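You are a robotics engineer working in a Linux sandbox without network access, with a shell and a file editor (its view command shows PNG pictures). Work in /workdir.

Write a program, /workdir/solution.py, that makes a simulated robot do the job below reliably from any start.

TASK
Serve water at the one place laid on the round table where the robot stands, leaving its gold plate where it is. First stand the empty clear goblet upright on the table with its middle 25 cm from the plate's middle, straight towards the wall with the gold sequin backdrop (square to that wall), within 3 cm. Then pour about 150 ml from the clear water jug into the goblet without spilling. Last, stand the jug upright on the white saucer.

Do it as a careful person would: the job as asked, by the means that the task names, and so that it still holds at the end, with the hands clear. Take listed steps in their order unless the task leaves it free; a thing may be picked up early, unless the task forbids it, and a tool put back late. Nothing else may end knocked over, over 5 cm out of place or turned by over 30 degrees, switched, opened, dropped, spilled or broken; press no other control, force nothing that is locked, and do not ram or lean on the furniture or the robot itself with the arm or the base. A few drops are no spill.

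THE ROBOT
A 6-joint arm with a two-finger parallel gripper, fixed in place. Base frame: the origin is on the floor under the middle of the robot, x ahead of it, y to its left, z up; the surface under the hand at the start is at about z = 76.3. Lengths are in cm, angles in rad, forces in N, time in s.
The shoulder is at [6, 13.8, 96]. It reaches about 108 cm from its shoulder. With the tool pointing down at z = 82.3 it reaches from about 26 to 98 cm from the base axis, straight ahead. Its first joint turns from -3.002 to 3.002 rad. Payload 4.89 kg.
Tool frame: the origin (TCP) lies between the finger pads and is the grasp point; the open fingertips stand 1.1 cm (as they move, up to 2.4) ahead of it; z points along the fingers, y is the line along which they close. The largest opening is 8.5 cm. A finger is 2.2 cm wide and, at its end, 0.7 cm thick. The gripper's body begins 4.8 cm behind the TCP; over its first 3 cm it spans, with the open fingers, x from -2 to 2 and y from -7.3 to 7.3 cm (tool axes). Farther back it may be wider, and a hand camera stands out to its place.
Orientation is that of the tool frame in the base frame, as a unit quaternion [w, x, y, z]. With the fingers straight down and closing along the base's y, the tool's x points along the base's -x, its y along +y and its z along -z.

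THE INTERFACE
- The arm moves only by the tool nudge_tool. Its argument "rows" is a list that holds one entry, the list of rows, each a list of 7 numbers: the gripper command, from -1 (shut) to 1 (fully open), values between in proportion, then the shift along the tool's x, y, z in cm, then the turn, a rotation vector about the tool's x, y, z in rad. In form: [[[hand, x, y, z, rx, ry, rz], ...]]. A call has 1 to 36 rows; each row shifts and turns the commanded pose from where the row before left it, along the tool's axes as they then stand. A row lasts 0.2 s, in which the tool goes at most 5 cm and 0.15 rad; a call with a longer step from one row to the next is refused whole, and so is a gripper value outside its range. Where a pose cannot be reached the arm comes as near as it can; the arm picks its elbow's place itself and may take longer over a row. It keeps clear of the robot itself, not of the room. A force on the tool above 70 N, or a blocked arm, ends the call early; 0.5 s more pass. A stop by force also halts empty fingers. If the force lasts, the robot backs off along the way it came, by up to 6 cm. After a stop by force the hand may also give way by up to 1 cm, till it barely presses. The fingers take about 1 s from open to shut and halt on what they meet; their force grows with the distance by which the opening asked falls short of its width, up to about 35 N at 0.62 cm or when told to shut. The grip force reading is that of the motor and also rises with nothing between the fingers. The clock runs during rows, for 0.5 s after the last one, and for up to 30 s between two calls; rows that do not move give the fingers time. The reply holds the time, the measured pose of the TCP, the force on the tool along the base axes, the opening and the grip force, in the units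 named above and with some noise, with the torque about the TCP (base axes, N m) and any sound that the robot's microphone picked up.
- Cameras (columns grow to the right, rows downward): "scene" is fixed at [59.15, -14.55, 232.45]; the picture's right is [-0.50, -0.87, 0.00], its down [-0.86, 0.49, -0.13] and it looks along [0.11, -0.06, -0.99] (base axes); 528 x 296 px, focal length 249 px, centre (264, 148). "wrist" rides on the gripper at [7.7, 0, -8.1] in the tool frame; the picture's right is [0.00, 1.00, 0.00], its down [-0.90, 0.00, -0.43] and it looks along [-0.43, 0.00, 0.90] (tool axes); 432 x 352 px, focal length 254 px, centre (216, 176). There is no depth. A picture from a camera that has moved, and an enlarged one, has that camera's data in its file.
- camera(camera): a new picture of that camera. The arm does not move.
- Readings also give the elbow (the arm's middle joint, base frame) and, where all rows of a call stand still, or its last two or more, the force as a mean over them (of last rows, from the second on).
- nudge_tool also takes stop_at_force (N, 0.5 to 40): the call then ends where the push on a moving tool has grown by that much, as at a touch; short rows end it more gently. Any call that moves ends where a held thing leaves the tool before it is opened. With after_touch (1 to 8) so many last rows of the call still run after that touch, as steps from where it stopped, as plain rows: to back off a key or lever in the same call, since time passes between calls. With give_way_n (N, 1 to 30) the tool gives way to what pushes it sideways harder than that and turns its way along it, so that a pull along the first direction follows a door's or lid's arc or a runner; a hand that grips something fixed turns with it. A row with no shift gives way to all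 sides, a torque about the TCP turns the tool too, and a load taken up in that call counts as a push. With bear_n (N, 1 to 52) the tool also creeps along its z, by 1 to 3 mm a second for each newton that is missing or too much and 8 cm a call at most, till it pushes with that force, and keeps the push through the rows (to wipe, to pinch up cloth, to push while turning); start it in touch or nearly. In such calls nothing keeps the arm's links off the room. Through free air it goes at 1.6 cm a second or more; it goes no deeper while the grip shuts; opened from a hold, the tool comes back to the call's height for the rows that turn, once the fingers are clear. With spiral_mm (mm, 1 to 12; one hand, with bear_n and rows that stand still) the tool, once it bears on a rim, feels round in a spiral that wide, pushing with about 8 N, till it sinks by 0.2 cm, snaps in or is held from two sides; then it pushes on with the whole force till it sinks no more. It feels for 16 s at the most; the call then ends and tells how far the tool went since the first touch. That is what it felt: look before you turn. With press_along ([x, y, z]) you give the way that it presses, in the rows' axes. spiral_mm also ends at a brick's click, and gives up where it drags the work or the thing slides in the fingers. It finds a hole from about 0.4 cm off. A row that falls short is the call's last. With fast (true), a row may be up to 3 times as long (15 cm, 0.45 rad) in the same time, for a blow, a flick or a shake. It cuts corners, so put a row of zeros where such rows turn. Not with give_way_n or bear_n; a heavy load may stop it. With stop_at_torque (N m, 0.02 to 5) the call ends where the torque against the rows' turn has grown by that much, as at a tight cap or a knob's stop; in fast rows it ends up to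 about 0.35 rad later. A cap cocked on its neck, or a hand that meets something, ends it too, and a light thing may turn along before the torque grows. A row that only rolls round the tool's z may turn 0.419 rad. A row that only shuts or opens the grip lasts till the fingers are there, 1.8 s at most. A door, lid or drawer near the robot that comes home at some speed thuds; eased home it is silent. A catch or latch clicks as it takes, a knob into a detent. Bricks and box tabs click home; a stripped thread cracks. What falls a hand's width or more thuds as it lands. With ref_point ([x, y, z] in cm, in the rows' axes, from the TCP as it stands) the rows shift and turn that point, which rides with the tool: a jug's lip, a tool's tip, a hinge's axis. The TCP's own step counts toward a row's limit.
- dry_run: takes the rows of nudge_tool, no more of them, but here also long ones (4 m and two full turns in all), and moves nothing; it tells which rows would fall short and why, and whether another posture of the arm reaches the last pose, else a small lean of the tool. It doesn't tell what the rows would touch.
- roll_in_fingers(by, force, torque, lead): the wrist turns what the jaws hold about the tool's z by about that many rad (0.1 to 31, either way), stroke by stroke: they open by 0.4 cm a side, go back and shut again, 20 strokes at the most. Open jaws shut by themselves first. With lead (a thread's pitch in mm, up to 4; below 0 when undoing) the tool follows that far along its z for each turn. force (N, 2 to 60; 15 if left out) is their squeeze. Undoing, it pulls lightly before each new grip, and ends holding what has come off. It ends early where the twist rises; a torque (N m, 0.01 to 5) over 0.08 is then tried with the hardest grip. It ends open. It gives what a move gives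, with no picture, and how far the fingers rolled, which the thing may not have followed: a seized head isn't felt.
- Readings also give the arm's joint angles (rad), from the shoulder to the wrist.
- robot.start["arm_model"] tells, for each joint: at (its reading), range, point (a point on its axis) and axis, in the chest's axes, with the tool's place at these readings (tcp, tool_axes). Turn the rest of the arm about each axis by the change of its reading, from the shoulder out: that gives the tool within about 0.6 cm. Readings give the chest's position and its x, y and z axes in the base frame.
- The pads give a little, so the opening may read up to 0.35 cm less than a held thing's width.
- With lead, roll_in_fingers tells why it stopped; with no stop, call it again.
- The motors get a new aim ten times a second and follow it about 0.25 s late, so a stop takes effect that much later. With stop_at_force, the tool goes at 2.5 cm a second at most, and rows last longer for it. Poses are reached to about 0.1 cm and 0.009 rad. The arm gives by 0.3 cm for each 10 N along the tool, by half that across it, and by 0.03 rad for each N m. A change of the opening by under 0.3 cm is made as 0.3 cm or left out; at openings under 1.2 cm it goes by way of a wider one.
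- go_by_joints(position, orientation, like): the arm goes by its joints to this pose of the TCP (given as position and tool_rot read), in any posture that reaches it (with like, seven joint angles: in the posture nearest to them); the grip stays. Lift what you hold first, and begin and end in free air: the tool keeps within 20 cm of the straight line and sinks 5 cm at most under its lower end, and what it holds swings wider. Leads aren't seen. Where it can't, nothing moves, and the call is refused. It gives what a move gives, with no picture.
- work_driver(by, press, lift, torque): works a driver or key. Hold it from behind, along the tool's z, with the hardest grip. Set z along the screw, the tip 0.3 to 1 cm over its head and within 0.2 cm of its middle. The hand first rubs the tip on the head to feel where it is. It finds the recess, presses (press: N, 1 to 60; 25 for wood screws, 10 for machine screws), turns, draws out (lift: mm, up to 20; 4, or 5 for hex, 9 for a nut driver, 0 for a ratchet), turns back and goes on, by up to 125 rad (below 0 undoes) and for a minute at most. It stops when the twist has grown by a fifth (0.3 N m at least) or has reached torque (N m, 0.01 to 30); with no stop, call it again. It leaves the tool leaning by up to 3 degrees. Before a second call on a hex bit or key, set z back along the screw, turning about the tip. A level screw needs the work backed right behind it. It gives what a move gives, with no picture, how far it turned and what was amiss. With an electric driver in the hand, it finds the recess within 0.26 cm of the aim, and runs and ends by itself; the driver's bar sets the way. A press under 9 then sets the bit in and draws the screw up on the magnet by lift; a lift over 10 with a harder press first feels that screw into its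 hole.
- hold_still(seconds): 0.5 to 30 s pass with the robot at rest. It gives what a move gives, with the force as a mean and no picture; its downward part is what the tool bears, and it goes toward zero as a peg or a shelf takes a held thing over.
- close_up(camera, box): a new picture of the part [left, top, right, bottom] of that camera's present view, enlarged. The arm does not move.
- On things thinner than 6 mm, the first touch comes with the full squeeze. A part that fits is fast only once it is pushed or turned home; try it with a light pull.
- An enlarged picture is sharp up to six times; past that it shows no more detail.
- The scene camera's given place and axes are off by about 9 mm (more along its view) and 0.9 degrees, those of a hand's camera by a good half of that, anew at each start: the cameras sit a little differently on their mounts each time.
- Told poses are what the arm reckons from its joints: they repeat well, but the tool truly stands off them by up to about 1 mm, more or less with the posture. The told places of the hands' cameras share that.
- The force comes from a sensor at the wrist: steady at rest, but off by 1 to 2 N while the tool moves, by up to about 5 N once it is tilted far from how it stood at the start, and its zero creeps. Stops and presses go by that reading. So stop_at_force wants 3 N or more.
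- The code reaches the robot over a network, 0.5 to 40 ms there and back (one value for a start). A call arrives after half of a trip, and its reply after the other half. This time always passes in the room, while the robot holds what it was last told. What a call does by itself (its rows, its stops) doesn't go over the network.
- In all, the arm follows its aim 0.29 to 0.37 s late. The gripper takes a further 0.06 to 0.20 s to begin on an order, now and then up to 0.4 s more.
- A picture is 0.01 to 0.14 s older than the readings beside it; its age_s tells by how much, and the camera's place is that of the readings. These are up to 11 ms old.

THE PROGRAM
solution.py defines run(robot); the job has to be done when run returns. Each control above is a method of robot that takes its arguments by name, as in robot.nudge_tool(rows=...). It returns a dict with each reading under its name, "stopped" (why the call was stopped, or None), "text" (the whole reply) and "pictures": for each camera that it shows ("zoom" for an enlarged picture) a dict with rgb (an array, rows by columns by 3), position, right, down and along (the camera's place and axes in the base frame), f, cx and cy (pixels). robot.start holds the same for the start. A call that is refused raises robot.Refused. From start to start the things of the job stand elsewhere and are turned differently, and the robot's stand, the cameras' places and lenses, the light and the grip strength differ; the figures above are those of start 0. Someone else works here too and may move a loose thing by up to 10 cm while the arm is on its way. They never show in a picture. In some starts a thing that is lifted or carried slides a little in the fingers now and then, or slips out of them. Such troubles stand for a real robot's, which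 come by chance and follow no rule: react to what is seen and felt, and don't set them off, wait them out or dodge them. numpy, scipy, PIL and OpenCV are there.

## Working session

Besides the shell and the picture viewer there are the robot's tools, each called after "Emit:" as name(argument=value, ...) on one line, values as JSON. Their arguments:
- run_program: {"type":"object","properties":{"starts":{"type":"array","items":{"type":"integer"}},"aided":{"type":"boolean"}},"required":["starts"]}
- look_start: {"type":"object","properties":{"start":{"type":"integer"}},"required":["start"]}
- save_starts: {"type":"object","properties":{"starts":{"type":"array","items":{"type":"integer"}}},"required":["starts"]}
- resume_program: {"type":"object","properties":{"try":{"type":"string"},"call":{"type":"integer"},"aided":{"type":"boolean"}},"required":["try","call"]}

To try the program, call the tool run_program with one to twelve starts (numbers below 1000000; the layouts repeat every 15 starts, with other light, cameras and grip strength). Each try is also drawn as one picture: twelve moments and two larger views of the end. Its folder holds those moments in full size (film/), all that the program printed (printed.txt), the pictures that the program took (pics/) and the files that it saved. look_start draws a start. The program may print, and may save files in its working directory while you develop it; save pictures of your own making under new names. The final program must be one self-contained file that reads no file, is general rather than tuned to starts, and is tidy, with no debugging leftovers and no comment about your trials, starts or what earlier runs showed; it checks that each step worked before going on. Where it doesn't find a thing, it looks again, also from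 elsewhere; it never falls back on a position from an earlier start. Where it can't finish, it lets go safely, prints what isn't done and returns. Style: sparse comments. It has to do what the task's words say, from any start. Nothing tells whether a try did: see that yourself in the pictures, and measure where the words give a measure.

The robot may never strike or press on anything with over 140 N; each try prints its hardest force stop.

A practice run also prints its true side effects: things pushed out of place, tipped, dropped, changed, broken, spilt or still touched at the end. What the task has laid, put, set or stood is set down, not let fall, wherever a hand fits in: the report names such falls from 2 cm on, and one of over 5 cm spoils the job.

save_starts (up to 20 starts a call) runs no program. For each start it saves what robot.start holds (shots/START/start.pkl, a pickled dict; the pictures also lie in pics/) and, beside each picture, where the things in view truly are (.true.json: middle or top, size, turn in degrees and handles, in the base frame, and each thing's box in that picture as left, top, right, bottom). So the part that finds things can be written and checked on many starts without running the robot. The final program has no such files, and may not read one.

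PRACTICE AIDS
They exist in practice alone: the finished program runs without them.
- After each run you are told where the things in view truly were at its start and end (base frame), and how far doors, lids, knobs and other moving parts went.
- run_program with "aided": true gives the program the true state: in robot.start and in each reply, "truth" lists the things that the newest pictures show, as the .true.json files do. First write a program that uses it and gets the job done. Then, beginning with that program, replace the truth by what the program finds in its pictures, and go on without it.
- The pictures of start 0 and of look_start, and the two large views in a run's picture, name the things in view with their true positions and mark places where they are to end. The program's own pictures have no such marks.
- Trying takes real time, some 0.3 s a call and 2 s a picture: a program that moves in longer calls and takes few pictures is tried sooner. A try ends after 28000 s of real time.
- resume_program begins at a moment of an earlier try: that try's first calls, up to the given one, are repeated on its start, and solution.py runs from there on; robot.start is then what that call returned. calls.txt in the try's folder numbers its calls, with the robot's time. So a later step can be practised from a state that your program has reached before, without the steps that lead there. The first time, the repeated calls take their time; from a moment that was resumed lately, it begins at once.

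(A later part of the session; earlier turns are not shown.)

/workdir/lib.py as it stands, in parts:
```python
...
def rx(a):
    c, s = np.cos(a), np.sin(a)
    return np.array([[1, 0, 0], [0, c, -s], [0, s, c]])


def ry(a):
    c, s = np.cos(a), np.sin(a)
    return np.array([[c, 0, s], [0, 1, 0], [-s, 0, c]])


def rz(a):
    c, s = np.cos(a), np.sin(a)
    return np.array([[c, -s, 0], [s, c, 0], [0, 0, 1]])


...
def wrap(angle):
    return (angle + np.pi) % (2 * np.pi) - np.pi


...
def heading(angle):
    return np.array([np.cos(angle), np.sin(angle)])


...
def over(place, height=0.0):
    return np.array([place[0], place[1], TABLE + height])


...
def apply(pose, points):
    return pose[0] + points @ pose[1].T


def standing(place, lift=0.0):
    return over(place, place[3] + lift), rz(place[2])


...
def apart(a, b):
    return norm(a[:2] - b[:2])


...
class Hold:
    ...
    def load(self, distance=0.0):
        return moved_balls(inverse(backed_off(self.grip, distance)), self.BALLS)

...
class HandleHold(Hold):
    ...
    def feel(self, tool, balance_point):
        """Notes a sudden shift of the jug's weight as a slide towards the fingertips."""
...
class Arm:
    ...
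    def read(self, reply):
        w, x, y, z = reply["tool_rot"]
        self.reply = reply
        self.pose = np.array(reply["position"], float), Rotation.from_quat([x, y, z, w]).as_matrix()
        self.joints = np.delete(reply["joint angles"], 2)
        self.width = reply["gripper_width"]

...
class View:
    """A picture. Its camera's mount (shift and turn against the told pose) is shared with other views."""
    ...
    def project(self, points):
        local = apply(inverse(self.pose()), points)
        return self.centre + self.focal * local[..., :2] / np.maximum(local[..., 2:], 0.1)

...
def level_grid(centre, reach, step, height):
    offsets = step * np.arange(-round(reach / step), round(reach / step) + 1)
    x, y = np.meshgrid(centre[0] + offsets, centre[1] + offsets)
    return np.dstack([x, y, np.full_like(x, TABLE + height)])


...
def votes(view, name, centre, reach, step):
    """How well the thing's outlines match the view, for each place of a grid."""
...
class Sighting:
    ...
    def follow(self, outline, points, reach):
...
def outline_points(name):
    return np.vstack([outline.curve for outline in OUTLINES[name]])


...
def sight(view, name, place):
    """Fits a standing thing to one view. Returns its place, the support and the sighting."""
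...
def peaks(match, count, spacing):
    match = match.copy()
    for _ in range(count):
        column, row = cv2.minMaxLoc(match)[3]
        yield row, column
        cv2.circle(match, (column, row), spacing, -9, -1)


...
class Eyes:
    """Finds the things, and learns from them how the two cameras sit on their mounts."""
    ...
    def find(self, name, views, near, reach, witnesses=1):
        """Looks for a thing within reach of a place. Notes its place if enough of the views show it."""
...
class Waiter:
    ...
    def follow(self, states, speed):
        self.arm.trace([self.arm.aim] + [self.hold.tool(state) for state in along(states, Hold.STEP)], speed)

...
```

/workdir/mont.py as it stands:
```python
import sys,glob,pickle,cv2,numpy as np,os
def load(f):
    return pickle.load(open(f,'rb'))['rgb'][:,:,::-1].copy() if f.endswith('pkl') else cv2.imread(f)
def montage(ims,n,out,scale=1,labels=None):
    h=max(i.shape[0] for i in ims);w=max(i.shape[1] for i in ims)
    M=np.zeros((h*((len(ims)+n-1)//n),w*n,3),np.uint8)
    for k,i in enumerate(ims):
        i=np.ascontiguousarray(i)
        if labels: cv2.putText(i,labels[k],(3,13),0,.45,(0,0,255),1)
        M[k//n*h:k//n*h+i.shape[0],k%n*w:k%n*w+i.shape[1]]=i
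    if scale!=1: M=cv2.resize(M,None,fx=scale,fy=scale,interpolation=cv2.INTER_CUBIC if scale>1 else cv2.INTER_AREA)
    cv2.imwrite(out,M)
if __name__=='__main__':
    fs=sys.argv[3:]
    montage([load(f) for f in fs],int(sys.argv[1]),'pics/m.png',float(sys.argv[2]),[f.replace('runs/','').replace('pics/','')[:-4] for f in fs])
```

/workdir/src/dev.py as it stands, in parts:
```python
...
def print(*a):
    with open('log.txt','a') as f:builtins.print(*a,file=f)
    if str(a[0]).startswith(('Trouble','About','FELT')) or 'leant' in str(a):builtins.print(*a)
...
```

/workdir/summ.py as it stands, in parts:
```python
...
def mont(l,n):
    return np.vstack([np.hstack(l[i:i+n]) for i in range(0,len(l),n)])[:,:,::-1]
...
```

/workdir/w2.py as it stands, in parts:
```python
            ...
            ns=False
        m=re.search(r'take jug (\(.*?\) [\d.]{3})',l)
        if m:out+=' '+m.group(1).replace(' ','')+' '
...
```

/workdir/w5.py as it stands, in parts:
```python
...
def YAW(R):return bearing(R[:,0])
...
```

Emit:
run_program(starts=[15,20,23,29,42,12,2011,8,3,4,5,11], aided=true)

```text
start 15: the program ran to its end; ended at 372 s after 294 calls; force stops 0; side effects: none; picture: runs/046_start15/film.png
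truly, at the start (base frame, cm): goblet middle [74.3, -20.5, 83.7], turned -135.0 degrees; front round table top [91.9, -42.4, 76.3], turned -135.0 degrees; water jug middle [78.1, -0.3, 86.8], turned -45.0 degrees; saucer top [54.9, 13.9, 76.9], turned 41.0 degrees; saucer middle [54.9, 13.9, 77.3], turned 41.0 degrees
truly, at the end (base frame, cm): goblet middle [58.4, -27.2, 83.7], turned -136.0 degrees; front round table top [91.9, -42.4, 76.3], turned -135.0 degrees; water jug middle [55.5, 12.0, 88.0], turned -70.0 degrees; saucer middle [54.7, 14.3, 77.3], turned 40.0 degrees
truly, parts that move: flat-topped stand chandelier turns from -35 (shut) to 35 (open) degrees: 0 at the start, 0 to 0 on the way, 0 at the end
About 133 ml served.

start 20: the program ran to its end; ended at 591 s after 415 calls; force stops 0; side effects: saucer was pushed out of place; picture: runs/046_start20/film.png
truly, at the start (base frame, cm): goblet middle [43.0, -72.0, 83.7], turned 180.0 degrees; front round table top [40.0, -100.0, 76.3], turned 180.0 degrees; water jug middle [68.7, -49.4, 86.8], turned 104.0 degrees; saucer top [50.5, -34.1, 76.9], turned -95.0 degrees
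truly, at the end (base frame, cm): goblet middle [22.6, -70.9, 83.7], turned 173.0 degrees; front round table top [40.0, -100.0, 76.3], turned 180.0 degrees; water jug middle [43.7, -34.6, 87.9], turned -134.0 degrees
truly, parts that move: flat-topped stand chandelier turns from -35 (shut) to 35 (open) degrees: 0 at the start, 0 to 0 on the way, 0 at the end
Trouble: the goblet has been moved
Trouble: the jug is not to be seen in its place
Trouble: the jug is not to be seen in its place
Trouble: the saucer has been moved
About 147 ml served.

start 23: the program ran to its end; ended at 378 s after 278 calls; force stops 0; side effects: none; picture: runs/046_start23/film.png
truly, at the start (base frame, cm): goblet middle [77.8, -17.0, 83.7], turned -135.0 degrees; front round table top [95.5, -38.9, 76.3], turned -135.0 degrees; water jug middle [81.6, 3.3, 86.8], turned -45.0 degrees; saucer top [67.5, 21.6, 76.9], turned -128.0 degrees; fork middle [33.0, -39.7, 77.1], turned 12.0 degrees
truly, at the end (base frame, cm): goblet middle [61.6, -26.1, 83.7], turned -136.0 degrees; front round table top [95.5, -38.9, 76.3], turned -135.0 degrees; water jug middle [66.6, 19.6, 88.1], turned -109.0 degrees; fork middle [33.0, -39.7, 77.1], turned 12.0 degrees
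truly, parts that move: flat-topped stand chandelier turns from -35 (shut) to 35 (open) degrees: 0 at the start, 0 to 0 on the way, 0 at the end
About 159 ml served.

start 29: the program ran to its end; ended at 373 s after 274 calls; force stops 0; side effects: none; picture: runs/046_start29/film.png
truly, at the start (base frame, cm): goblet middle [48.0, -72.0, 83.7], turned 180.0 degrees; front round table top [45.0, -100.0, 76.3], turned 180.0 degrees; water jug middle [65.0, -60.4, 86.8], turned -90.0 degrees; saucer top [65.6, -36.9, 76.9], turned 91.0 degrees
truly, at the end (base frame, cm): goblet middle [34.7, -67.4, 83.7], turned -179.0 degrees; front round table top [45.0, -100.0, 76.3], turned 180.0 degrees; water jug middle [64.6, -39.3, 88.1], turned -112.0 degrees
truly, parts that move: flat-topped stand chandelier turns from -35 (shut) to 35 (open) degrees: 0 at the start, 0 to 0 on the way, 0 at the end
FELT 0.73 call 65 tilt 0.77
About 151 ml served.

start 42: the program ran to its end; ended at 509 s after 358 calls; force stops 0; side effects: none; picture: runs/046_start42/film.png
truly, at the start (base frame, cm): goblet middle [77.8, -17.0, 83.7], turned -135.0 degrees; front round table top [95.5, -38.9, 76.3], turned -135.0 degrees; water jug middle [80.2, 17.8, 86.8], turned -33.0 degrees; saucer top [55.6, 14.5, 76.9], turned 123.0 degrees
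truly, at the end (base frame, cm): goblet middle [62.7, -30.5, 83.7], turned -136.0 degrees; front round table top [95.5, -38.9, 76.3], turned -135.0 degrees; water jug middle [54.7, 12.5, 88.1], turned -120.0 degrees
truly, parts that move: flat-topped stand chandelier turns from -35 (shut) to 35 (open) degrees: 0 at the start, 0 to 0 on the way, 0 at the end
FELT 2.61 call 69 tilt 0.78
Trouble: the jug has slid in the fingers
FELT 0.91 call 90 tilt 0.76
About 158 ml served.

start 12: the program ran to its end; ended at 487 s after 355 calls; force stops 0; side effects: none; picture: runs/046_start12/film.png
truly, at the start (base frame, cm): goblet middle [77.8, -17.0, 83.7], turned -135.0 degrees; front round table top [95.5, -38.9, 76.3], turned -135.0 degrees; water jug middle [80.2, 17.8, 86.8], turned -33.0 degrees; saucer top [55.6, 14.5, 76.9], turned 123.0 degrees; saucer middle [55.6, 14.5, 77.3], turned 123.0 degrees
truly, at the end (base frame, cm): goblet middle [62.8, -30.3, 83.7], turned -134.0 degrees; front round table top [95.5, -38.9, 76.3], turned -135.0 degrees; water jug middle [54.3, 12.5, 88.1], turned -124.0 degrees; saucer middle [55.6, 14.5, 77.3], turned 123.0 degrees
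truly, parts that move: flat-topped stand chandelier turns from -35 (shut) to 35 (open) degrees: 0 at the start, 0 to 0 on the way, 0 at the end
FELT 1.54 call 69 tilt 0.77
Trouble: the jug has slid in the fingers
About 156 ml served.

start 2011: the program ran to its end; ended at 389 s after 307 calls; force stops 0; side effects: none; picture: runs/046_start2011/film.png
truly, at the start (base frame, cm): goblet middle [77.8, -17.0, 83.7], turned -135.0 degrees; front round table top [95.5, -38.9, 76.3], turned -135.0 degrees; water jug middle [81.2, 15.3, 86.8], turned 38.0 degrees; saucer top [58.0, 12.7, 76.9], turned -135.0 degrees
truly, at the end (base frame, cm): goblet middle [60.3, -26.4, 83.7], turned -135.0 degrees; front round table top [95.5, -38.9, 76.3], turned -135.0 degrees; water jug middle [59.9, 13.7, 88.0], turned 19.0 degrees
truly, parts that move: flat-topped stand chandelier turns from -35 (shut) to 35 (open) degrees: 0 at the start, 0 to 0 on the way, 0 at the end
About 165 ml served.

start 8: the program ran to its end; ended at 404 s after 299 calls; force stops 0; side effects: none; picture: runs/046_start8/film.png
truly, at the start (base frame, cm): goblet middle [77.8, -17.0, 83.7], turned -135.0 degrees; front round table top [95.5, -38.9, 76.3], turned -135.0 degrees; water jug middle [81.6, 3.3, 86.8], turned -45.0 degrees; saucer top [67.5, 21.6, 76.9], turned -128.0 degrees; charger plate middle [43.5, -8.7, 77.2], turned -135.0 degrees
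truly, at the end (base frame, cm): goblet middle [61.4, -25.8, 83.7], turned -134.0 degrees; front round table top [95.5, -38.9, 76.3], turned -135.0 degrees; water jug middle [67.0, 19.9, 88.1], turned -97.0 degrees; charger plate middle [43.5, -8.7, 77.2], turned -135.0 degrees
truly, parts that move: flat-topped stand chandelier turns from -35 (shut) to 35 (open) degrees: 0 at the start, 0 to 0 on the way, 0 at the end
About 160 ml served.

start 3: the program ran to its end; ended at 382 s after 278 calls; force stops 0; side effects: none; picture: runs/046_start3/film.png
truly, at the start (base frame, cm): goblet middle [48.0, -77.0, 83.7], turned 180.0 degrees; front round table top [45.0, -105.0, 76.3], turned 180.0 degrees; water jug middle [63.9, -58.0, 86.8], turned -171.0 degrees; saucer top [64.0, -40.7, 76.9], turned -88.0 degrees
truly, at the end (base frame, cm): goblet middle [28.7, -72.5, 83.7], turned -176.0 degrees; front round table top [45.0, -105.0, 76.3], turned 180.0 degrees; water jug middle [61.6, -41.2, 88.1], turned -166.0 degrees
truly, parts that move: flat-topped stand chandelier turns from -35 (shut) to 35 (open) degrees: 0 at the start, 0 to 0 on the way, 0 at the end
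About 142 ml served.

start 4: the program ran to its end; ended at 368 s after 287 calls; force stops 0; side effects: none; picture: runs/046_start4/film.png
truly, at the start (base frame, cm): goblet middle [48.0, -77.0, 83.7], turned 180.0 degrees; front round table top [45.0, -105.0, 76.3], turned 180.0 degrees; water jug middle [76.1, -56.3, 86.8], turned 3.0 degrees; saucer top [55.8, -39.9, 76.9], turned 71.0 degrees
truly, at the end (base frame, cm): goblet middle [28.0, -76.5, 83.7], turned -166.0 degrees; front round table top [45.0, -105.0, 76.3], turned 180.0 degrees; water jug middle [57.4, -38.3, 88.1], turned 40.0 degrees
truly, parts that move: flat-topped stand chandelier turns from -35 (shut) to 35 (open) degrees: 0 at the start, 0 to 0 on the way, 0 at the end
About 150 ml served.

start 5: the program ran to its end; ended at 385 s after 286 calls; force stops 0; side effects: none; picture: runs/046_start5/film.png
truly, at the start (base frame, cm): goblet middle [43.0, -72.0, 83.7], turned 180.0 degrees; front round table top [40.0, -100.0, 76.3], turned 180.0 degrees; water jug middle [68.7, -49.4, 86.8], turned 104.0 degrees; saucer top [50.5, -34.1, 76.9], turned -95.0 degrees
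truly, at the end (base frame, cm): goblet middle [22.8, -70.9, 83.7], turned 172.0 degrees; front round table top [40.0, -100.0, 76.3], turned 180.0 degrees; water jug middle [52.6, -33.0, 88.0], turned 27.0 degrees
truly, parts that move: flat-topped stand chandelier turns from -35 (shut) to 35 (open) degrees: 0 at the start, 0 to 0 on the way, 0 at the end
About 169 ml served.

start 11: the program ran to its end; ended at 379 s after 293 calls; force stops 0; side effects: none; picture: runs/046_start11/film.png
truly, at the start (base frame, cm): goblet middle [38.0, -77.0, 83.7], turned 180.0 degrees; front round table top [35.0, -105.0, 76.3], turned 180.0 degrees; water jug middle [60.0, -55.3, 86.8], turned 92.0 degrees; saucer top [44.7, -45.9, 76.9], turned 1.0 degrees
truly, at the end (base frame, cm): goblet middle [17.9, -75.8, 83.7], turned 166.0 degrees; front round table top [35.0, -105.0, 76.3], turned 180.0 degrees; water jug middle [47.1, -45.1, 88.1], turned 19.0 degrees
truly, parts that move: flat-topped stand chandelier turns from -35 (shut) to 35 (open) degrees: 0 at the start, 0 to 0 on the way, 0 at the end
About 136 ml served.
```

```bash
cd /workdir && grep -v -e follow -e swing runs/046_start20/log.txt | cut -c1-200 | sed -n 7,200p
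```

```text
!!SLID goblet [-2.49 -0.07  0.59] call 30 w 7.72 tilt 0
[31 t=48] watch_load goblet w 7.72 F [-0.65, 0.56, -0.93] slide [0. 0. 0.] [0. 0.] tilt 0.0 roll -0.1 ERR [-0.1   0.11  2.67] tilt 0 0 yaw 116
[31 t=48] take goblet   -1 7.72
[33 t=53] watch_load goblet w 7.72 F [0.04, 0.29, -0.88] slide [0. 0. 0.] [0. 0.] tilt 0.0 roll -0.0 ERR [-0.1   0.17  2.68] tilt 0 0 yaw 117
   stop@ 34 stopped in row 4: the force on the tool changed by as much as was asked; the commanded pose now lies on the row's line, as far along as the tool got [-0.1, 0.2, -0.1] 7.72
[36 t=58] let_go
[40 t=61] inspect goblet [ 22.64 -70.8    0.     0.  ] err [0.04 0.1  0.  ]
[44 t=66] inspect saucer [ 50.57 -34.01   0.     0.  ] err [0.07 0.09 0.  ]
[48 t=70] inspect jug [ 69.37 -51.6    1.83   0.  ] err [ 0.13 -0.07  0.76]
[54 t=82] seen_in_place jug True True [ 0.13 -0.07  0.76]
[57 t=86] seen_in_place jug True True [ 0.13 -0.07  0.76]
[62 t=98] watch_load jug w 1.44 F [-0.8, 0.45, -12.51] slide [0.01 0.   0.03] [-1. -1.] tilt 39.5 roll 3.1 ERR [ 0.03 -0.49  0.18] tilt 40 41 yaw 3
[62 t=98] take jug (-1, 3) 0.8 1 1.44
!!SLID jug [ 0.65  0.03 -0.24] call 63 w 1.44 tilt 48
   load not seen
[65 t=106] watch_load jug w 1.44 F [-0.67, 0.31, -12.28] slide [0.01 0.   0.03] [-0.6 -1. ] tilt 45.8 roll -0.1 ERR [-0.02 -0.84  0.36] tilt 46 48 yaw 8
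[65 t=106] clear_view goblet scene True
[67 t=106] seen_in_place goblet False False [0.02 0.11 0.  ]
   load not seen
[70 t=114] watch_load jug w 1.44 F [0.48, 0.68, -13.6] slide [0.01 0.   0.03] [-0.6 -1. ] tilt 45.4 roll -0.2 ERR [-0.82 -0.32  0.39] tilt 45 47 yaw 8
[70 t=114] clear_view goblet wrist True
Trouble: the goblet has been moved
   load not seen
[76 t=118] watch_load jug w 1.44 F [-0.07, 0.31, -13.91] slide [0.01 0.   0.03] [-0.6 -1. ] tilt 45.4 roll -0.2 ERR [-0.84 -0.27  0.34] tilt 45 47 yaw 8
   load not seen
[79 t=127] watch_load jug w 1.44 F [-0.49, 0.48, -13.08] slide [0.01 0.   0.03] [-0.9 -1. ] tilt 40.1 roll 0.1 ERR [-0.68 -0.49  0.38] tilt 40 42 yaw 8
   stop@ 83 stopped in row 3: the force on the tool changed by as much as was asked; the commanded pose now lies on the row's line, as far along as the tool got [-0.6, 0.5, -8.2] 1.44
[85 t=144] let_go
[85 t=144] free_hand
[89 t=150] inspect plate [ 22.5  -45.72   0.     0.  ] err [ 22.5  -45.72   0.     0.  ]
[93 t=155] inspect goblet [ 22.53 -70.8    0.     0.  ] err [-0.07  0.1   0.  ]
[97 t=164] inspect saucer [ 50.5  -34.07   0.     0.  ] err [0.   0.03 0.  ]
[101 t=170] inspect jug [ 41.53 -63.44  -0.18   0.  ] err [-0.2   0.11 -1.12]
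[106 t=184] seen_in_place jug True True [-0.2   0.11 -1.12]
[109 t=187] seen_in_place jug True True [-0.2   0.11 -1.12]
!!SLID jug [-0.58 -0.15  0.21] call 112 w 1.44 tilt 44
   load not seen
[114 t=200] watch_load jug w 1.44 F [0.11, 0.7, -13.86] slide [0. 0. 0.] [0. 0.] tilt 41.4 roll -0.4 ERR [-0.56 -0.07  0.23] tilt 41 44 yaw 0
[114 t=200] take jug (-1, 0) 0.6 1 1.44
   load not seen
[117 t=203] watch_load jug w 1.44 F [-0.16, 0.72, -13.41] slide [0. 0. 0.] [0. 0.] tilt 45.5 roll -0.6 ERR [-0.5  -0.16  0.11] tilt 46 48 yaw -1
[117 t=203] clear_view goblet scene True
[119 t=203] seen_in_place goblet False False [-0.06  0.11  0.  ]
[122 t=208] watch_load jug w 1.44 F [0.21, 0.49, -13.42] slide [ 0.06  0.01 -0.2 ] [-0.1  5.2] tilt 50.7 roll -0.8 ERR [-0.1  -0.05 -0.12] tilt 51 48 yaw -1
[122 t=208] clear_view goblet wrist True
[124 t=208] seen_in_place goblet True True [-0.06  0.11  0.  ]
   load not seen
[127 t=213] watch_load jug w 1.44 F [-0.32, 0.77, -13.3] slide [ 0.06  0.01 -0.2 ] [-0.   5.2] tilt 47.3 roll -1.1 ERR [-0.14 -0.08 -0.16] tilt 47 45 yaw -1
[129 t=213] seen_in_place goblet False False [-0.06  0.11  0.  ]
   load not seen
[178 t=263] watch_load jug w 1.48 F [0.13, 0.66, -13.55] slide [ 0.06  0.01 -0.2 ] [-0.1  5.2] tilt 55.5 roll -1.0 ERR [-0.05 -0.21 -0.2 ] tilt 56 53 yaw -1
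   load not seen
[220 t=305] watch_load jug w 1.44 F [-0.16, 0.78, -13.43] slide [ 0.06  0.01 -0.2 ] [-0.1  5.2] tilt 64.1 roll -0.9 ERR [-0.04 -0.19 -0.2 ] tilt 64 62 yaw -1
   load not seen
[262 t=348] watch_load jug w 1.44 F [-0.62, 0.91, -13.1] slide [ 0.06  0.01 -0.2 ] [-0.1  5.2] tilt 72.4 roll -0.9 ERR [ 0.02 -0.1  -0.21] tilt 72 70 yaw -1
   load not seen
[318 t=411] watch_load jug w 1.4 F [-0.51, 0.75, -11.57] slide [ 0.06  0.01 -0.2 ] [-0.   5.2] tilt 47.1 roll -0.9 ERR [-0.05 -0.07 -0.15] tilt 47 44 yaw -1
[318 t=411] pour served 152 max tilt 80.9
!!SLID jug [-0.58 -0.03 -0.36] call 319 w 1.52 tilt 41
   load not seen
[321 t=418] watch_load jug w 1.52 F [-0.32, 0.07, -12.03] slide [ 0.06  0.01 -0.2 ] [-0.   5.2] tilt 42.7 roll -0.9 ERR [-0.01 -0.73  0.12] tilt 43 41 yaw 2
[321 t=418] clear_view saucer scene True
[323 t=418] seen_in_place saucer True True [-0.    0.04  0.  ]
   load not seen
[326 t=421] watch_load jug w 1.52 F [-0.39, 0.25, -11.9] slide [ 0.06  0.01 -0.2 ] [-0.   5.2] tilt 41.2 roll -1.1 ERR [-0.07 -0.77  0.1 ] tilt 41 39 yaw 2
[328 t=421] seen_in_place saucer True True [-0.    0.04  0.  ]
   stop@ 332 stopped in row 5: the force on the tool changed by as much as was asked; the commanded pose now lies on the row's line, as far along as the tool got [-1.1, -0.6, -6.0] 1.56
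[334 t=437] let_go
[338 t=440] inspect jug [ 36.73 -28.18  -0.06   1.2 ] err [-13.64   5.65 -17.28]
[338 t=440] inspect saucer [ 50.5  -34.06   0.     0.  ] err [0.2  0.14 0.  ]
!!MOVED jug [52.5, -33.3, 88.0] 14.0 [46.4, -29.4, 89.0] -110.0 22 call 339
!!MOVED saucer [50.3, -34.2, 77.3] -96.0 [46.9, -31.5, 78.4] -177.0 23 call 339
[343 t=452] seen_in_place jug False False [-10.52  -0.95 106.72]
Trouble: the jug is not to be seen in its place
[344 t=454] free_hand
!!MOVED jug [46.6, -29.3, 89.0] -110.0 [45.1, -34.2, 87.9] -130.0 6 call 345
[352 t=461] inspect jug [ 45.59 -32.06  -2.28   1.2 ] err [-0.92  0.46 -0.78]
[352 t=461] inspect saucer [ 50.5  -34.06   0.     0.  ] err [ 4.3  -1.86  0.  ]
[356 t=472] seen_in_place jug False False [-0.92  0.46 -0.78]
Trouble: the jug is not to be seen in its place
[357 t=474] free_hand
[361 t=478] inspect jug [ 45.61 -32.08  -2.28   1.2 ] err [-0.91  0.44 -0.52]
[361 t=478] inspect saucer [ 50.49 -34.06   0.     0.  ] err [ 4.29 -1.86  0.  ]
[365 t=484] seen_in_place jug False False [-0.91  0.44 -0.52]
[368 t=488] seen_in_place jug False False [-0.91  0.44 -0.52]
!!SLID jug [-0.01  0.16  0.68] call 371 w 1.44 tilt 43
!!MOVED saucer [46.0, -32.5, 77.3] 169.0 [44.9, -33.3, 77.3] 166.0 0 call 371
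[373 t=500] watch_load jug w 1.44 F [-0.85, 0.67, -11.82] slide [ 0.21 -0.11  1.12] [-2.5  2.3] tilt 42.5 roll 2.9 ERR [ 0.08  0.43 -0.34] tilt 43 43 yaw 3
[373 t=500] take jug (1, 0) 0.8 1 1.44
[376 t=504] watch_load jug w 1.44 F [-0.84, 0.63, -11.75] slide [ 0.28 -0.15  1.23] [-2.   2.5] tilt 40.3 roll 0.4 ERR [ 0.07  0.48 -0.36] tilt 40 40 yaw 2
[376 t=504] clear_view saucer scene True
Trouble: the saucer has been moved
[381 t=506] watch_load jug w 1.44 F [-0.86, 0.64, -11.74] slide [ 0.29 -0.16  1.25] [-1.8  2.5] tilt 40.3 roll 0.3 ERR [ 0.07  0.49 -0.38] tilt 40 40 yaw 2
[384 t=513] watch_load jug w 1.44 F [-0.48, 0.21, -11.34] slide [ 0.27 -0.14  1.24] [-1.9  2.4] tilt 39.9 roll 0.7 ERR [ 0.05  0.51 -0.35] tilt 40 40 yaw 1
   stop@ 388 stopped in row 5: the force on the tool changed by as much as was asked; the commanded pose now lies on the row's line, as far along as the tool got [-0.6, 0.6, -8.2] 1.44
[390 t=531] let_go
[390 t=531] free_hand
[394 t=534] inspect jug [ 45.1  -33.11  -2.29   1.2 ] err [-0.13 -0.09  2.64]
[398 t=540] inspect plate [ 22.52 -45.74   0.     0.  ] err [ 22.52 -45.74   0.     0.  ]
[402 t=549] inspect goblet [ 22.56 -70.79   0.     0.  ] err [-0.04  0.11  0.  ]
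   volume 150
   volume 144
[411 t=580] water_in_goblet 147.0
[411 t=580] free_hand
About 147 ml served.
```

View /workdir/runs/046_start20/film.png

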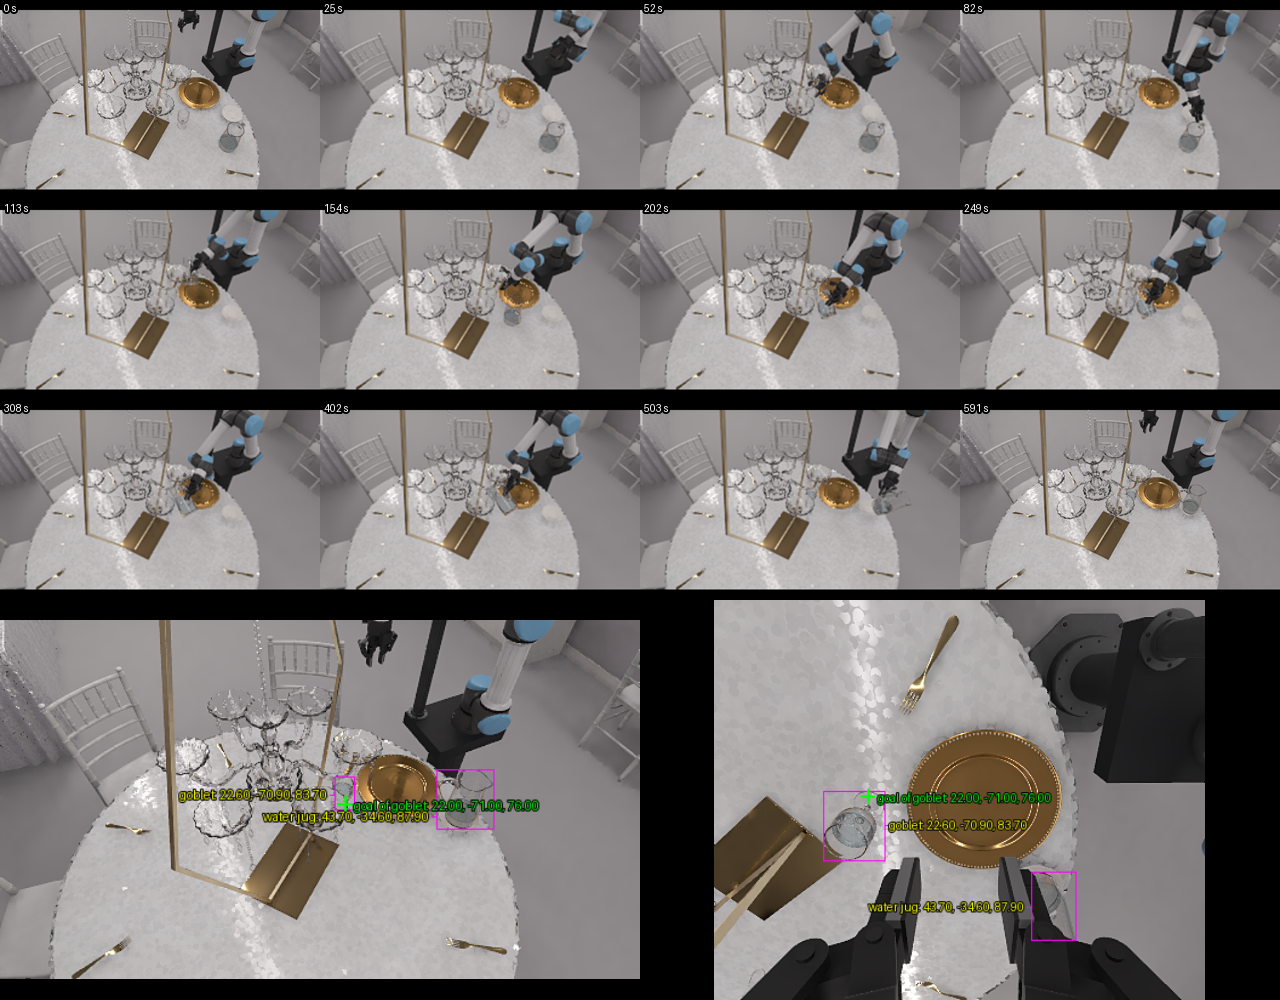

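```bash
cd /workdir && cat > s11.py <<'E'
import pickle,glob,sys
from lib import *
import mont
np.set_printoptions(precision=2,suppress=True,linewidth=200)
def mk(f):
    P=pickle.load(open(glob.glob(f+'*')[0],'rb'));return View(P,'wrist' if '_wrist' in glob.glob(f+'*')[0] else 'scene',P['mounts']),P
ims=[]
d='runs/046_start20/v%03d'
for name,ns in(('jug',(337,338)),('goblet',(71,72))):
    VP=[mk(d%n) for n in ns];views=[v for v,_ in VP];P=VP[0][1]
    e=Eyes.__new__(Eyes);e.error={'wrist':.8,'scene':.8};e.things=dict(P['things']);e.records=[]
    known=e.things[name]
    print(name,known,[(sight(v,name,known)[:2]) for v in views])
    print(e.find(name,views,known,13),e.things[name],[(sight(v,name,e.things[name])[:2]) for v in views])
    for v,P in VP:
        im=P['rgb'][:,:,::-1].copy();im=cv2.resize(im,None,fx=1.7,fy=1.7)
        for pl,c in((known,(0,255,0)),(e.things[name],(0,0,255))):
            for p in v.project(apply(standing(pl),outline_points(name)[::2])):cv2.circle(im,(int(1.7*p[0]+.5),int(1.7*p[1]+.5)),1,c)
        ims.append(im)
mont.montage(ims,2,'pics/m.png',1)
E
python3 s11.py
```

```text
jug [ 50.5  -34.06   0.27   1.2 ] [(array([ 50.51, -34.78,   0.22,   1.2 ]), np.float64(0.3125)), (array([ 50.19, -34.52,   2.03,   1.2 ]), np.float64(0.4583333333333333))]
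True [ 36.73 -28.18  -0.06   1.2 ] [(array([ 36.77, -28.19,  -0.02,   1.2 ]), np.float64(0.6354166666666666)), (array([ 37.02, -28.6 ,   1.47,   1.2 ]), np.float64(0.052083333333333336))]
goblet [ 22.62 -70.79   0.     0.  ] [(array([ 22.38, -69.75,   0.  ,   0.  ]), np.float64(0.6111111111111112)), (array([ 22.61, -70.78,   0.  ,   0.  ]), np.float64(0.5))]
True [ 22.44 -70.06   0.     0.  ] [(array([ 22.39, -69.77,   0.  ,   0.  ]), np.float64(0.6222222222222222)), (array([ 22.62, -70.79,   0.  ,   0.  ]), np.float64(0.5111111111111111))]
```

View /workdir/pics/m.png

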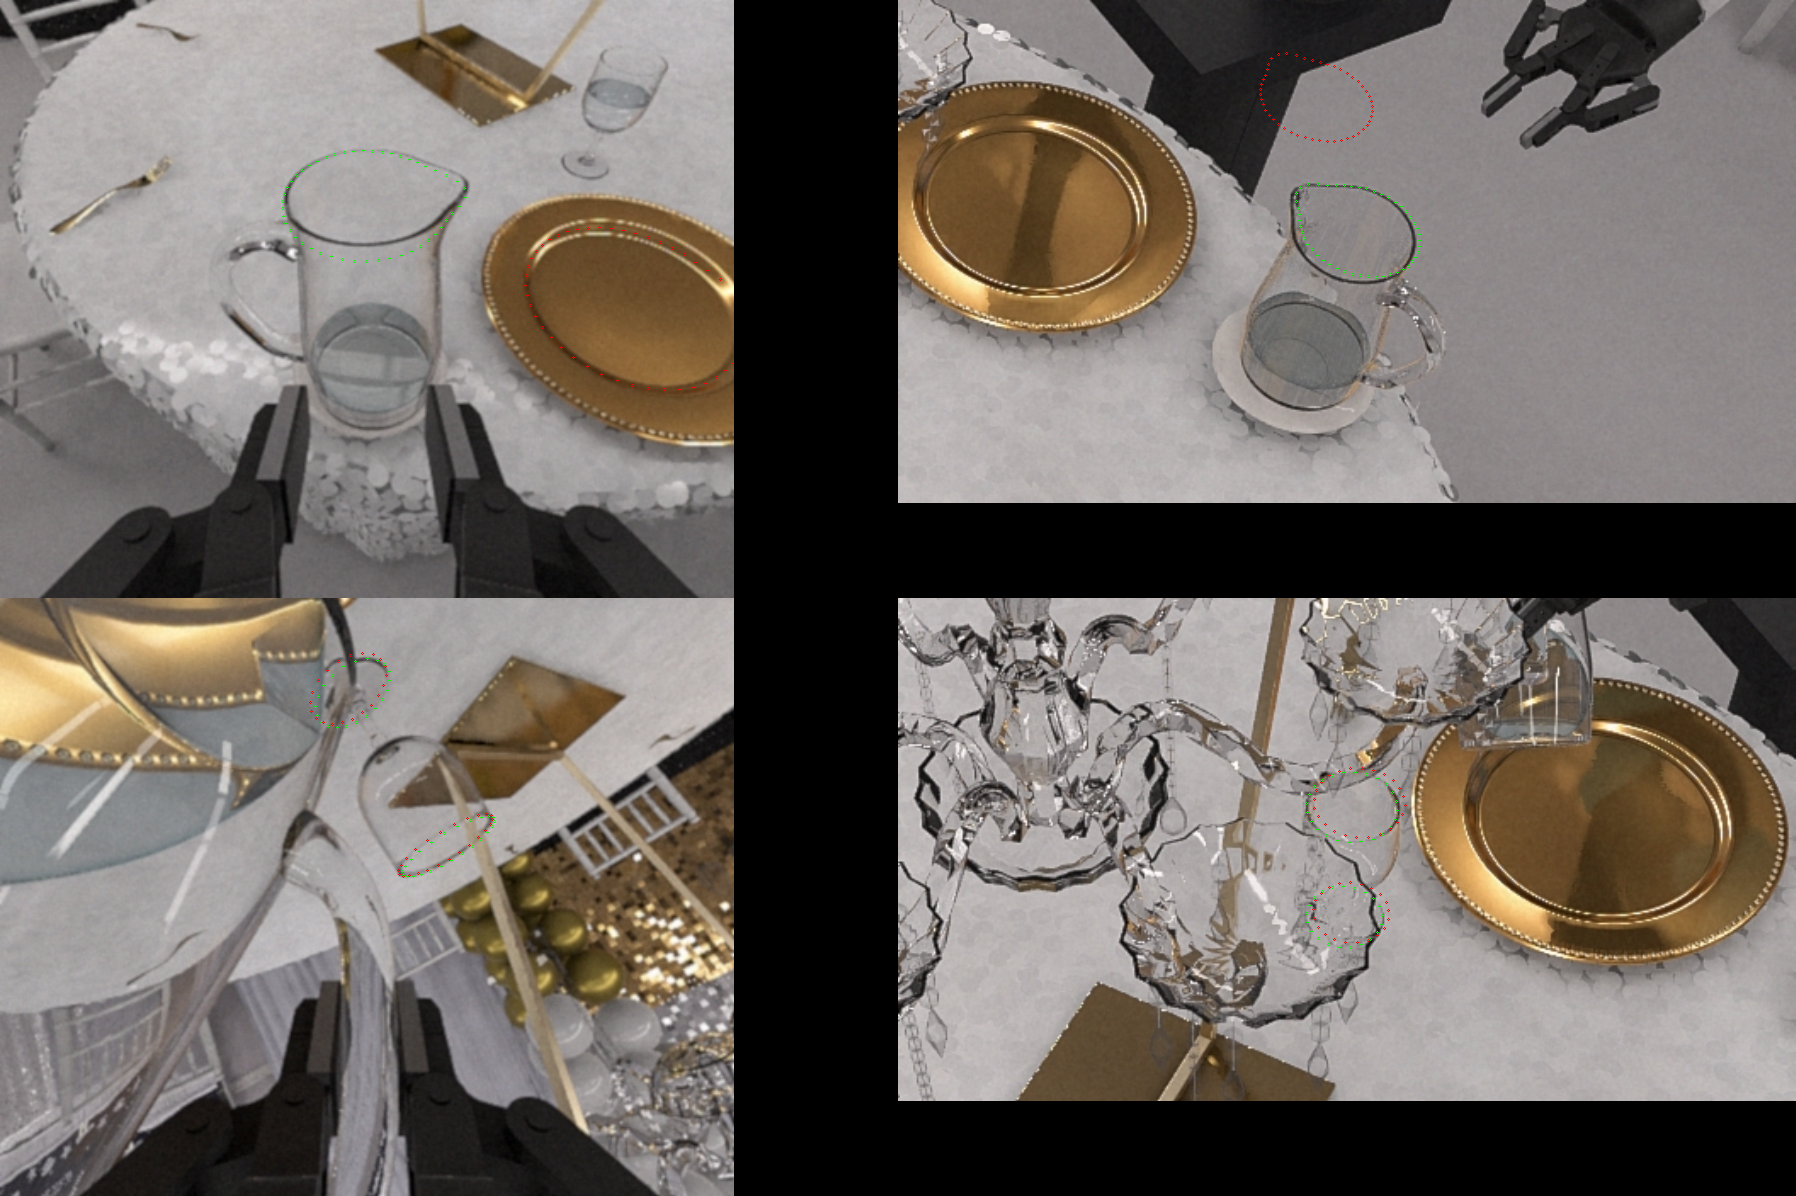

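```bash
cd /workdir && cat > s12.py <<'E'
import pickle,glob,re
from lib import *
import w5
np.set_printoptions(precision=1,suppress=True,linewidth=200)
def pose_of(t):
    f=lambda x:(x[:3],rz(x[3])@ry(-x[4])@rx(x[5]))
    def r(x):
        p=f(x);return [*(apply(p,np.array([2.2,0,10.5]))-t['centre'])/.05,wrap(w5.YAW(p[1])-np.radians(t['yaw']))/.005,*(apply(p,w5.HP)-t['handles'][0])/.05,(np.arccos(p[1][2,2])-np.radians(t['tilt']))/.005]
    x=least_squares(r,[*t['centre'][:2],77.5,np.radians(t['yaw']),.001,.001]).x;return f(x),x
for d in sorted(glob.glob('runs/03[6-9]*')+glob.glob('runs/04*')+glob.glob('runs/05*')):
    if len(__import__('sys').argv)>1 and d[5:8]<__import__('sys').argv[1]:continue
    try:L=open(d+'/log.txt').read()
    except:continue
    for m in re.finditer(r'(load not seen\n)?\[\d+ t=\d+\] watch_load jug w ([\d.]+)[^\n]*ERR([^\n]*)\n\[\d+ t=\d+\] seen_in_place saucer[^\n]*\n[^\n]*follow[^\n]*\n *stop@ \d+ stopped in row (\d+)[^\n]*\] ([\d.]+)\n\[(\d+) t=\d+\] let_go',L):
        n=int(m.group(6));fs=sorted(glob.glob(d+'/v*.pkl'))
        B=pickle.load(open([f for f in fs if int(f.split('/v')[1][:3])<n][-1],'rb'))
        try:P=pickle.load(open([f for f in fs if int(f.split('/v')[1][:3])>n][1],'rb'))
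        except:continue
        if not P['truth']:continue
        t=P['truth']['jug'];p,x=pose_of(t);Y=rz(x[3]);hold=re.findall(r'take jug (\(.*?\) [\d.]{3})',L[:m.start()])[-1]
        print(d[5:].replace('start','').ljust(9),hold.ljust(11),'x' if m.group(1) else ' ','w',m.group(2),m.group(5),'row',m.group(4),'tilt',t['tilt'],np.degrees(x[4:]),'base off',((p[0]-over(B['things']['saucer']))@Y)[:2])
E
python3 s12.py; python3 - <<'E'
import glob,numpy as np
np.set_printoptions(precision=2,suppress=True,linewidth=200)
for f in sorted(glob.glob('/workdir/runs/046*/feel.npy')):
    A=np.load(f);p=A[:,10]>0
    print(f[14:27],'carry',A[~p,7],'pour',np.array([np.nanmin(A[p,7][:-4]),np.nanmax(A[p,7][:-4])]),'back',A[p,7][-4:])
E
grep -H -e 'SLID jug' -e FELT runs/046_start{29,42,12,15,23}/log.txt | cut -c6-
```

```text
036_11    (-1, 0) 0.8 x w 1.43 1.4 row 3 tilt 3 [3.  0.7] base off [0.7 0.2]
036_13    (1, 0) 0.8    w 1.44 1.44 row 5 tilt 0 [ 0.2 -0. ] base off [ 0.2 -0.2]
036_4     (-1, 0) 0.8   w 1.48 1.52 row 4 tilt 1 [-0.  1.] base off [0.1 0.1]
036_5     (-1, 0) 0.8 x w 1.43 1.43 row 5 tilt 3 [ 3.1 -0.3] base off [ 0.6 -0.3]
036_8     (1, 0) 0.8    w 1.43 1.43 row 3 tilt 2 [1.9 0.9] base off [0.2 0.2]
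037_14    (1, 0) 0.6    w 1.43 1.43 row 6 tilt 1 [1.1 0.2] base off [ 0.4 -0. ]
037_5     (-1, 3) 0.8   w 1.4 1.43 row 7 tilt 0 [ 0.2 -0. ] base off [-0.1 -0.2]
039_1     (-1, 0) 0.9   w 1.43 1.43 row 5 tilt 1 [ 1.1 -0.3] base off [ 0.4 -0. ]
039_1     (-1, 0) 0.8   w 1.43 1.43 row 7 tilt 1 [ 0.7 -0.8] base off [ 0.3 -0.3]
039_11    (-1, 3) 0.8   w 1.4 1.43 row 4 tilt 1 [-0.  1.] base off [0.  0.2]
039_11    (-1, 3) 0.8   w 1.43 1.43 row 5 tilt 2 [2.  0.3] base off [ 0.5 -0. ]
039_12    (1, 3) 0.8    w 1.44 1.48 row 4 tilt 1 [ 1.1 -0. ] base off [ 0.5 -0.1]
039_14    (1, 3) 0.8    w 1.4 1.43 row 7 tilt 1 [ 1.2 -0.1] base off [ 0.5 -0.1]
039_2     (1, 3) 0.8    w 1.4 1.44 row 5 tilt 1 [ 0.7 -0.9] base off [ 0.5 -0.3]
039_2     (1, 3) 0.8    w 1.4 1.44 row 5 tilt 1 [ 1.1 -0.3] base off [ 0.3 -0.1]
039_69    (1, 0) 0.6    w 1.44 1.44 row 5 tilt 1 [1.2 0. ] base off [ 0.5 -0. ]
039_7     (-1, 3) 0.9   w 1.43 1.5 row 4 tilt 2 [2.2 0.1] base off [0.8 0.1]
040_0     (1, 0) 0.6    w 1.43 1.51 row 4 tilt 2 [ 1.8 -1. ] base off [ 0.6 -0.3]
040_1     (-1, 0) 0.9   w 1.43 1.43 row 6 tilt 2 [1.8 0.9] base off [0.6 0.2]
040_14    (1, 0) 0.6    w 1.43 1.55 row 5 tilt 3 [ 2.9 -0.9] base off [ 0.9 -0.4]
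040_2     (1, 3) 0.8    w 1.44 1.44 row 5 tilt 1 [0.3 0.8] base off [0.3 0. ]
040_3     (1, 3) 0.8    w 1.43 1.49 row 4 tilt 1 [ 0.9 -0.5] base off [ 0.2 -0.1]
040_8     (1, 0) 0.6    w 1.65 1.68 row 4 tilt 1 [ 0.7 -0.7] base off [ 0.2 -0.3]
043_2011  (-1, 0) 0.9   w 1.47 1.47 row 6 tilt 1 [0.7 0.7] base off [0.4 0.3]
046_11    (-1, 3) 0.8   w 1.4 1.4 row 5 tilt 1 [ 0.8 -0.7] base off [ 0.4 -0.2]
046_12    (1, 3) 0.8    w 1.4 1.44 row 6 tilt 0 [0.1 0. ] base off [ 0.2 -0.1]
046_15    (1, 0) 0.6    w 1.65 1.65 row 3 tilt 1 [0.1 1. ] base off [-0.3  0. ]
046_20    (-1, 0) 0.6 x w 1.52 1.56 row 5 tilt 6 [0.1 6. ] base off [-0.1  1.4]
046_29    (1, 0) 0.6    w 1.43 1.52 row 5 tilt 2 [2.3 0.2] base off [0.7 0.1]
046_5     (-1, 3) 0.8   w 1.4 1.43 row 6 tilt 1 [0.1 1. ] base off [-0.1 -0.1]
046_8     (1, 3) 0.6    w 1.51 1.6 row 4 tilt 4 [1.  3.6] base off [-0.1  0.5]
046_start11/f carry [  nan -0.36 -0.08  0.17  0.08] pour [-0.34  0.29] back [0.07 0.11 0.22 0.13]
046_start12/f carry [  nan  1.54  0.25  0.01  0.37   nan -0.76  0.04  0.12 -0.05] pour [-0.37  0.19] back [0.27 0.19 0.18 0.07]
046_start15/f carry [  nan -0.93  0.03 -0.32 -0.1 ] pour [-0.34  0.16] back [ 0.05 -0.12 -0.57 -0.06]
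046_start20/f carry [  nan -0.17 -0.44 -0.12  0.22   nan  0.07 -0.22  0.17 -0.87  0.06   nan -0.28  0.14  0.47] pour [-0.34  0.2 ] back [ 0.19  0.03  0.02 -0.  ]
046_start2011 carry [  nan  0.14 -0.17  0.12 -0.08] pour [-0.39  0.25] back [0.13 0.07 0.24 0.1 ]
046_start23/f carry [  nan -0.46 -0.08 -0.18 -0.18] pour [-0.43  0.29] back [ 0.03  0.28 -0.13  0.01]
046_start29/f carry [  nan  0.73 -0.33 -0.08  0.3 ] pour [-0.42  0.38] back [-0.05  0.15  0.01 -0.09]
046_start3/fe carry [  nan -0.07 -0.02 -0.07 -0.11] pour [-0.21  0.26] back [ 0.12  0.01  0.09 -0.15]
046_start4/fe carry [  nan -0.08 -0.03 -0.93  0.07] pour [-0.46  0.32] back [0.05 0.05 0.12 0.06]
046_start42/f carry [  nan  2.61  0.19 -0.08  0.91   nan -0.04  0.1   0.02  0.15] pour [-0.47  0.29] back [ 0.42 -0.    0.11  0.11]
046_start5/fe carry [  nan -0.16  0.59 -0.05 -0.02] pour [-0.59  0.26] back [-0.06  0.06  0.05 -0.03]
046_start8/fe carry [  nan -0.3  -0.05 -0.15 -0.32] pour [-0.58  0.48] back [-0.18 -0.01 -0.34  0.32]
046_start29/log.txt:!!SLID jug [-0.28  0.08  0.21] call 60 w 1.43 tilt 42
046_start29/log.txt:FELT 0.73 call 65 tilt 0.77
046_start42/log.txt:!!SLID jug [ 0.8  -0.09 -0.44] call 64 w 1.47 tilt 42
046_start42/log.txt:!!SLID jug [0.48 0.2  1.84] call 67 w 1.53 tilt 40
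046_start42/log.txt:!!SLID jug [0.05 0.04 0.61] call 68 w 1.53 tilt 42
046_start42/log.txt:FELT 2.61 call 69 tilt 0.78
046_start42/log.txt:!!SLID jug [0.03 0.09 0.54] call 88 w 1.53 tilt 40
046_start42/log.txt:FELT 0.91 call 90 tilt 0.76
046_start42/log.txt:!!SLID jug [ 0.6  -0.12 -0.29] call 123 w 1.47 tilt 41
046_start42/log.txt:!!SLID jug [ 0.28 -0.    0.17] call 126 w 1.44 tilt 44
046_start42/log.txt:!!SLID jug [0.2  0.06 0.28] call 152 w 1.47 tilt 47
046_start42/log.txt:!!SLID jug [0.12 0.04 0.5 ] call 331 w 1.53 tilt 3
046_start12/log.txt:!!SLID jug [ 0.7  -0.18 -0.34] call 64 w 1.48 tilt 42
046_start12/log.txt:!!SLID jug [0.41 0.09 0.92] call 67 w 1.51 tilt 40
046_start12/log.txt:!!SLID jug [ 0.18 -0.    0.84] call 68 w 1.51 tilt 42
046_start12/log.txt:FELT 1.54 call 69 tilt 0.77
046_start12/log.txt:!!SLID jug [ 0.65 -0.18 -0.35] call 125 w 1.48 tilt 41
046_start12/log.txt:!!SLID jug [ 0.37 -0.02 -0.08] call 128 w 1.4 tilt 46
046_start15/log.txt:!!SLID jug [-0.25  0.    0.21] call 64 w 1.43 tilt 43
046_start15/log.txt:!!SLID jug [-0.75 -0.01 -0.34] call 68 w 1.51 tilt 46
046_start15/log.txt:!!SLID jug [-0.56 -0.08 -0.32] call 249 w 1.51 tilt 52
046_start23/log.txt:!!SLID jug [ 0.22 -0.1   0.26] call 64 w 1.44 tilt 42
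046_start23/log.txt:!!SLID jug [ 0.47 -0.02 -0.17] call 67 w 1.48 tilt 45
046_start23/log.txt:!!SLID jug [ 0.32 -0.1  -0.14] call 251 w 1.51 tilt 4
```

```bash
cd /workdir && cat > s13.py <<'E'
import os
os.environ['OMP_NUM_THREADS']='1';os.environ['OPENBLAS_NUM_THREADS']='1'
import pickle,glob,re,sys,multiprocessing as mp
from lib import *
cv2.setNumThreads(0)
def job(f):
    P=pickle.load(open(f,'rb'));name=f[:-4].split('-')[-1]
    t=P['truth'].get(name)
    if not t or 'centre' not in t:return []
    cam='wrist' if '_wrist' in f else 'scene';v=View(P,cam,P['mounts']);near=P['things'][name]
    y=np.radians(t['yaw']);true=t['centre'][:2]-2.2*(name=='jug')*heading(y)
    grid=level_grid(near,13,.2,0)[...,:2];m=votes(v,name,near,13,.2);out=[]
    for pk in peaks(m,3,15):
        place,sup,s=sight(v,name,np.array([*grid[pk],0,near[3]]))
        if apart(place,grid[pk])<1.5:out.append((f,name,cam,sup,apart(place,true),m[pk],place,P['things'],t['tilt']))
    return out
if __name__=='__main__':
    fs=[f for d in('036','039','040','046') for f in glob.glob(f'runs/{d}*/v*.pkl') if re.search(r'(inspect|seen_in_place)-(jug|goblet|saucer)',f)]
    print(len(fs))
    R=sum(mp.Pool().map(job,fs,8),[]);pickle.dump(R,open('s13.pkl','wb'))
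E
time python3 s13.py; cat > s14.py <<'E'
import pickle,numpy as np
np.set_printoptions(precision=2,suppress=True,linewidth=200)
R=pickle.load(open('s13.pkl','rb'))
for n in('jug','goblet','saucer'):
  for c in('wrist','scene'):
    F=sorted([r for r in R if r[1:3]==(n,c) and r[4]>2.5],key=lambda r:-r[3]);T=[r[3] for r in R if r[1:3]==(n,c) and r[4]<1.5 and 'inspect' in r[0]]
    print(n,c,'false',len(F),np.array([r[3] for r in F[:8]]),'true',len(T),np.percentile(T,[1,5,10,25,50]))
    for r in F[:2]:print('    ',r[0],r[6],round(r[4],1))
E
python3 s14.py
```

```text
1700
jug wrist false 626 [0.64 0.64 0.64 0.59 0.58 0.57 0.56 0.54] true 123 [0.38 0.65 0.7  0.82 0.92]
     runs/039_start4/v252_wrist_inspect-jug.pkl [ 42.37 -32.96  -0.56   1.2 ] 15.0
     runs/039_start4/v482_wrist_inspect-jug.pkl [ 42.26 -33.03  -0.55   1.2 ] 14.3
jug scene false 514 [0.6  0.59 0.58 0.58 0.56 0.56 0.56 0.56] true 120 [0.55 0.8  0.92 0.97 1.  ]
     runs/039_start69/v054_scene_seen_in_place-jug.pkl [ 68.18 -66.1    1.23   0.  ] 4.3
     runs/039_start69/v286_scene_seen_in_place-jug.pkl [ 69.57 -48.04   0.72   1.2 ] 6.3
goblet wrist false 932 [0.46 0.39 0.38 0.36 0.31 0.3  0.3  0.3 ] true 176 [0.23 0.5  0.52 0.57 0.6 ]
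     runs/046_start23/v021_wrist_inspect-goblet.pkl [72.85 -6.89  0.    0.  ] 11.3
     runs/036_start14/v034_wrist_inspect-goblet.pkl [ 51.65 -61.59   0.     0.  ] 11.0
goblet scene false 850 [0.47 0.46 0.44 0.44 0.44 0.43 0.4  0.38] true 175 [0.37 0.49 0.52 0.6  0.74]
     runs/036_start4/v385_scene_seen_in_place-goblet.pkl [ 30.18 -74.98   0.     0.  ] 2.7
     runs/036_start4/v401_scene_inspect-goblet.pkl [ 34.1  -74.57   0.     0.  ] 2.5
saucer wrist false 404 [0.39 0.39 0.36 0.36 0.35 0.35 0.35 0.34] true 68 [0.86 0.87 0.89 0.93 0.96]
     runs/046_start15/v263_wrist_seen_in_place-saucer.pkl [67.72 14.47  0.    0.  ] 12.8
     runs/046_start29/v241_wrist_seen_in_place-saucer.pkl [ 58.24 -45.93   0.     0.  ] 11.6
saucer scene false 331 [0.44 0.41 0.38 0.36 0.36 0.35 0.34 0.34] true 64 [0.56 0.65 0.85 0.98 1.  ]
     runs/046_start8/v266_scene_seen_in_place-saucer.pkl [65.67  8.88  0.    0.  ] 12.9
     runs/039_start14/v482_scene_seen_in_place-saucer.pkl [ 64.31 -26.33   0.     0.  ] 10.7
real	1m1.986s
user	1m56.728s
sys	0m4.892s
```

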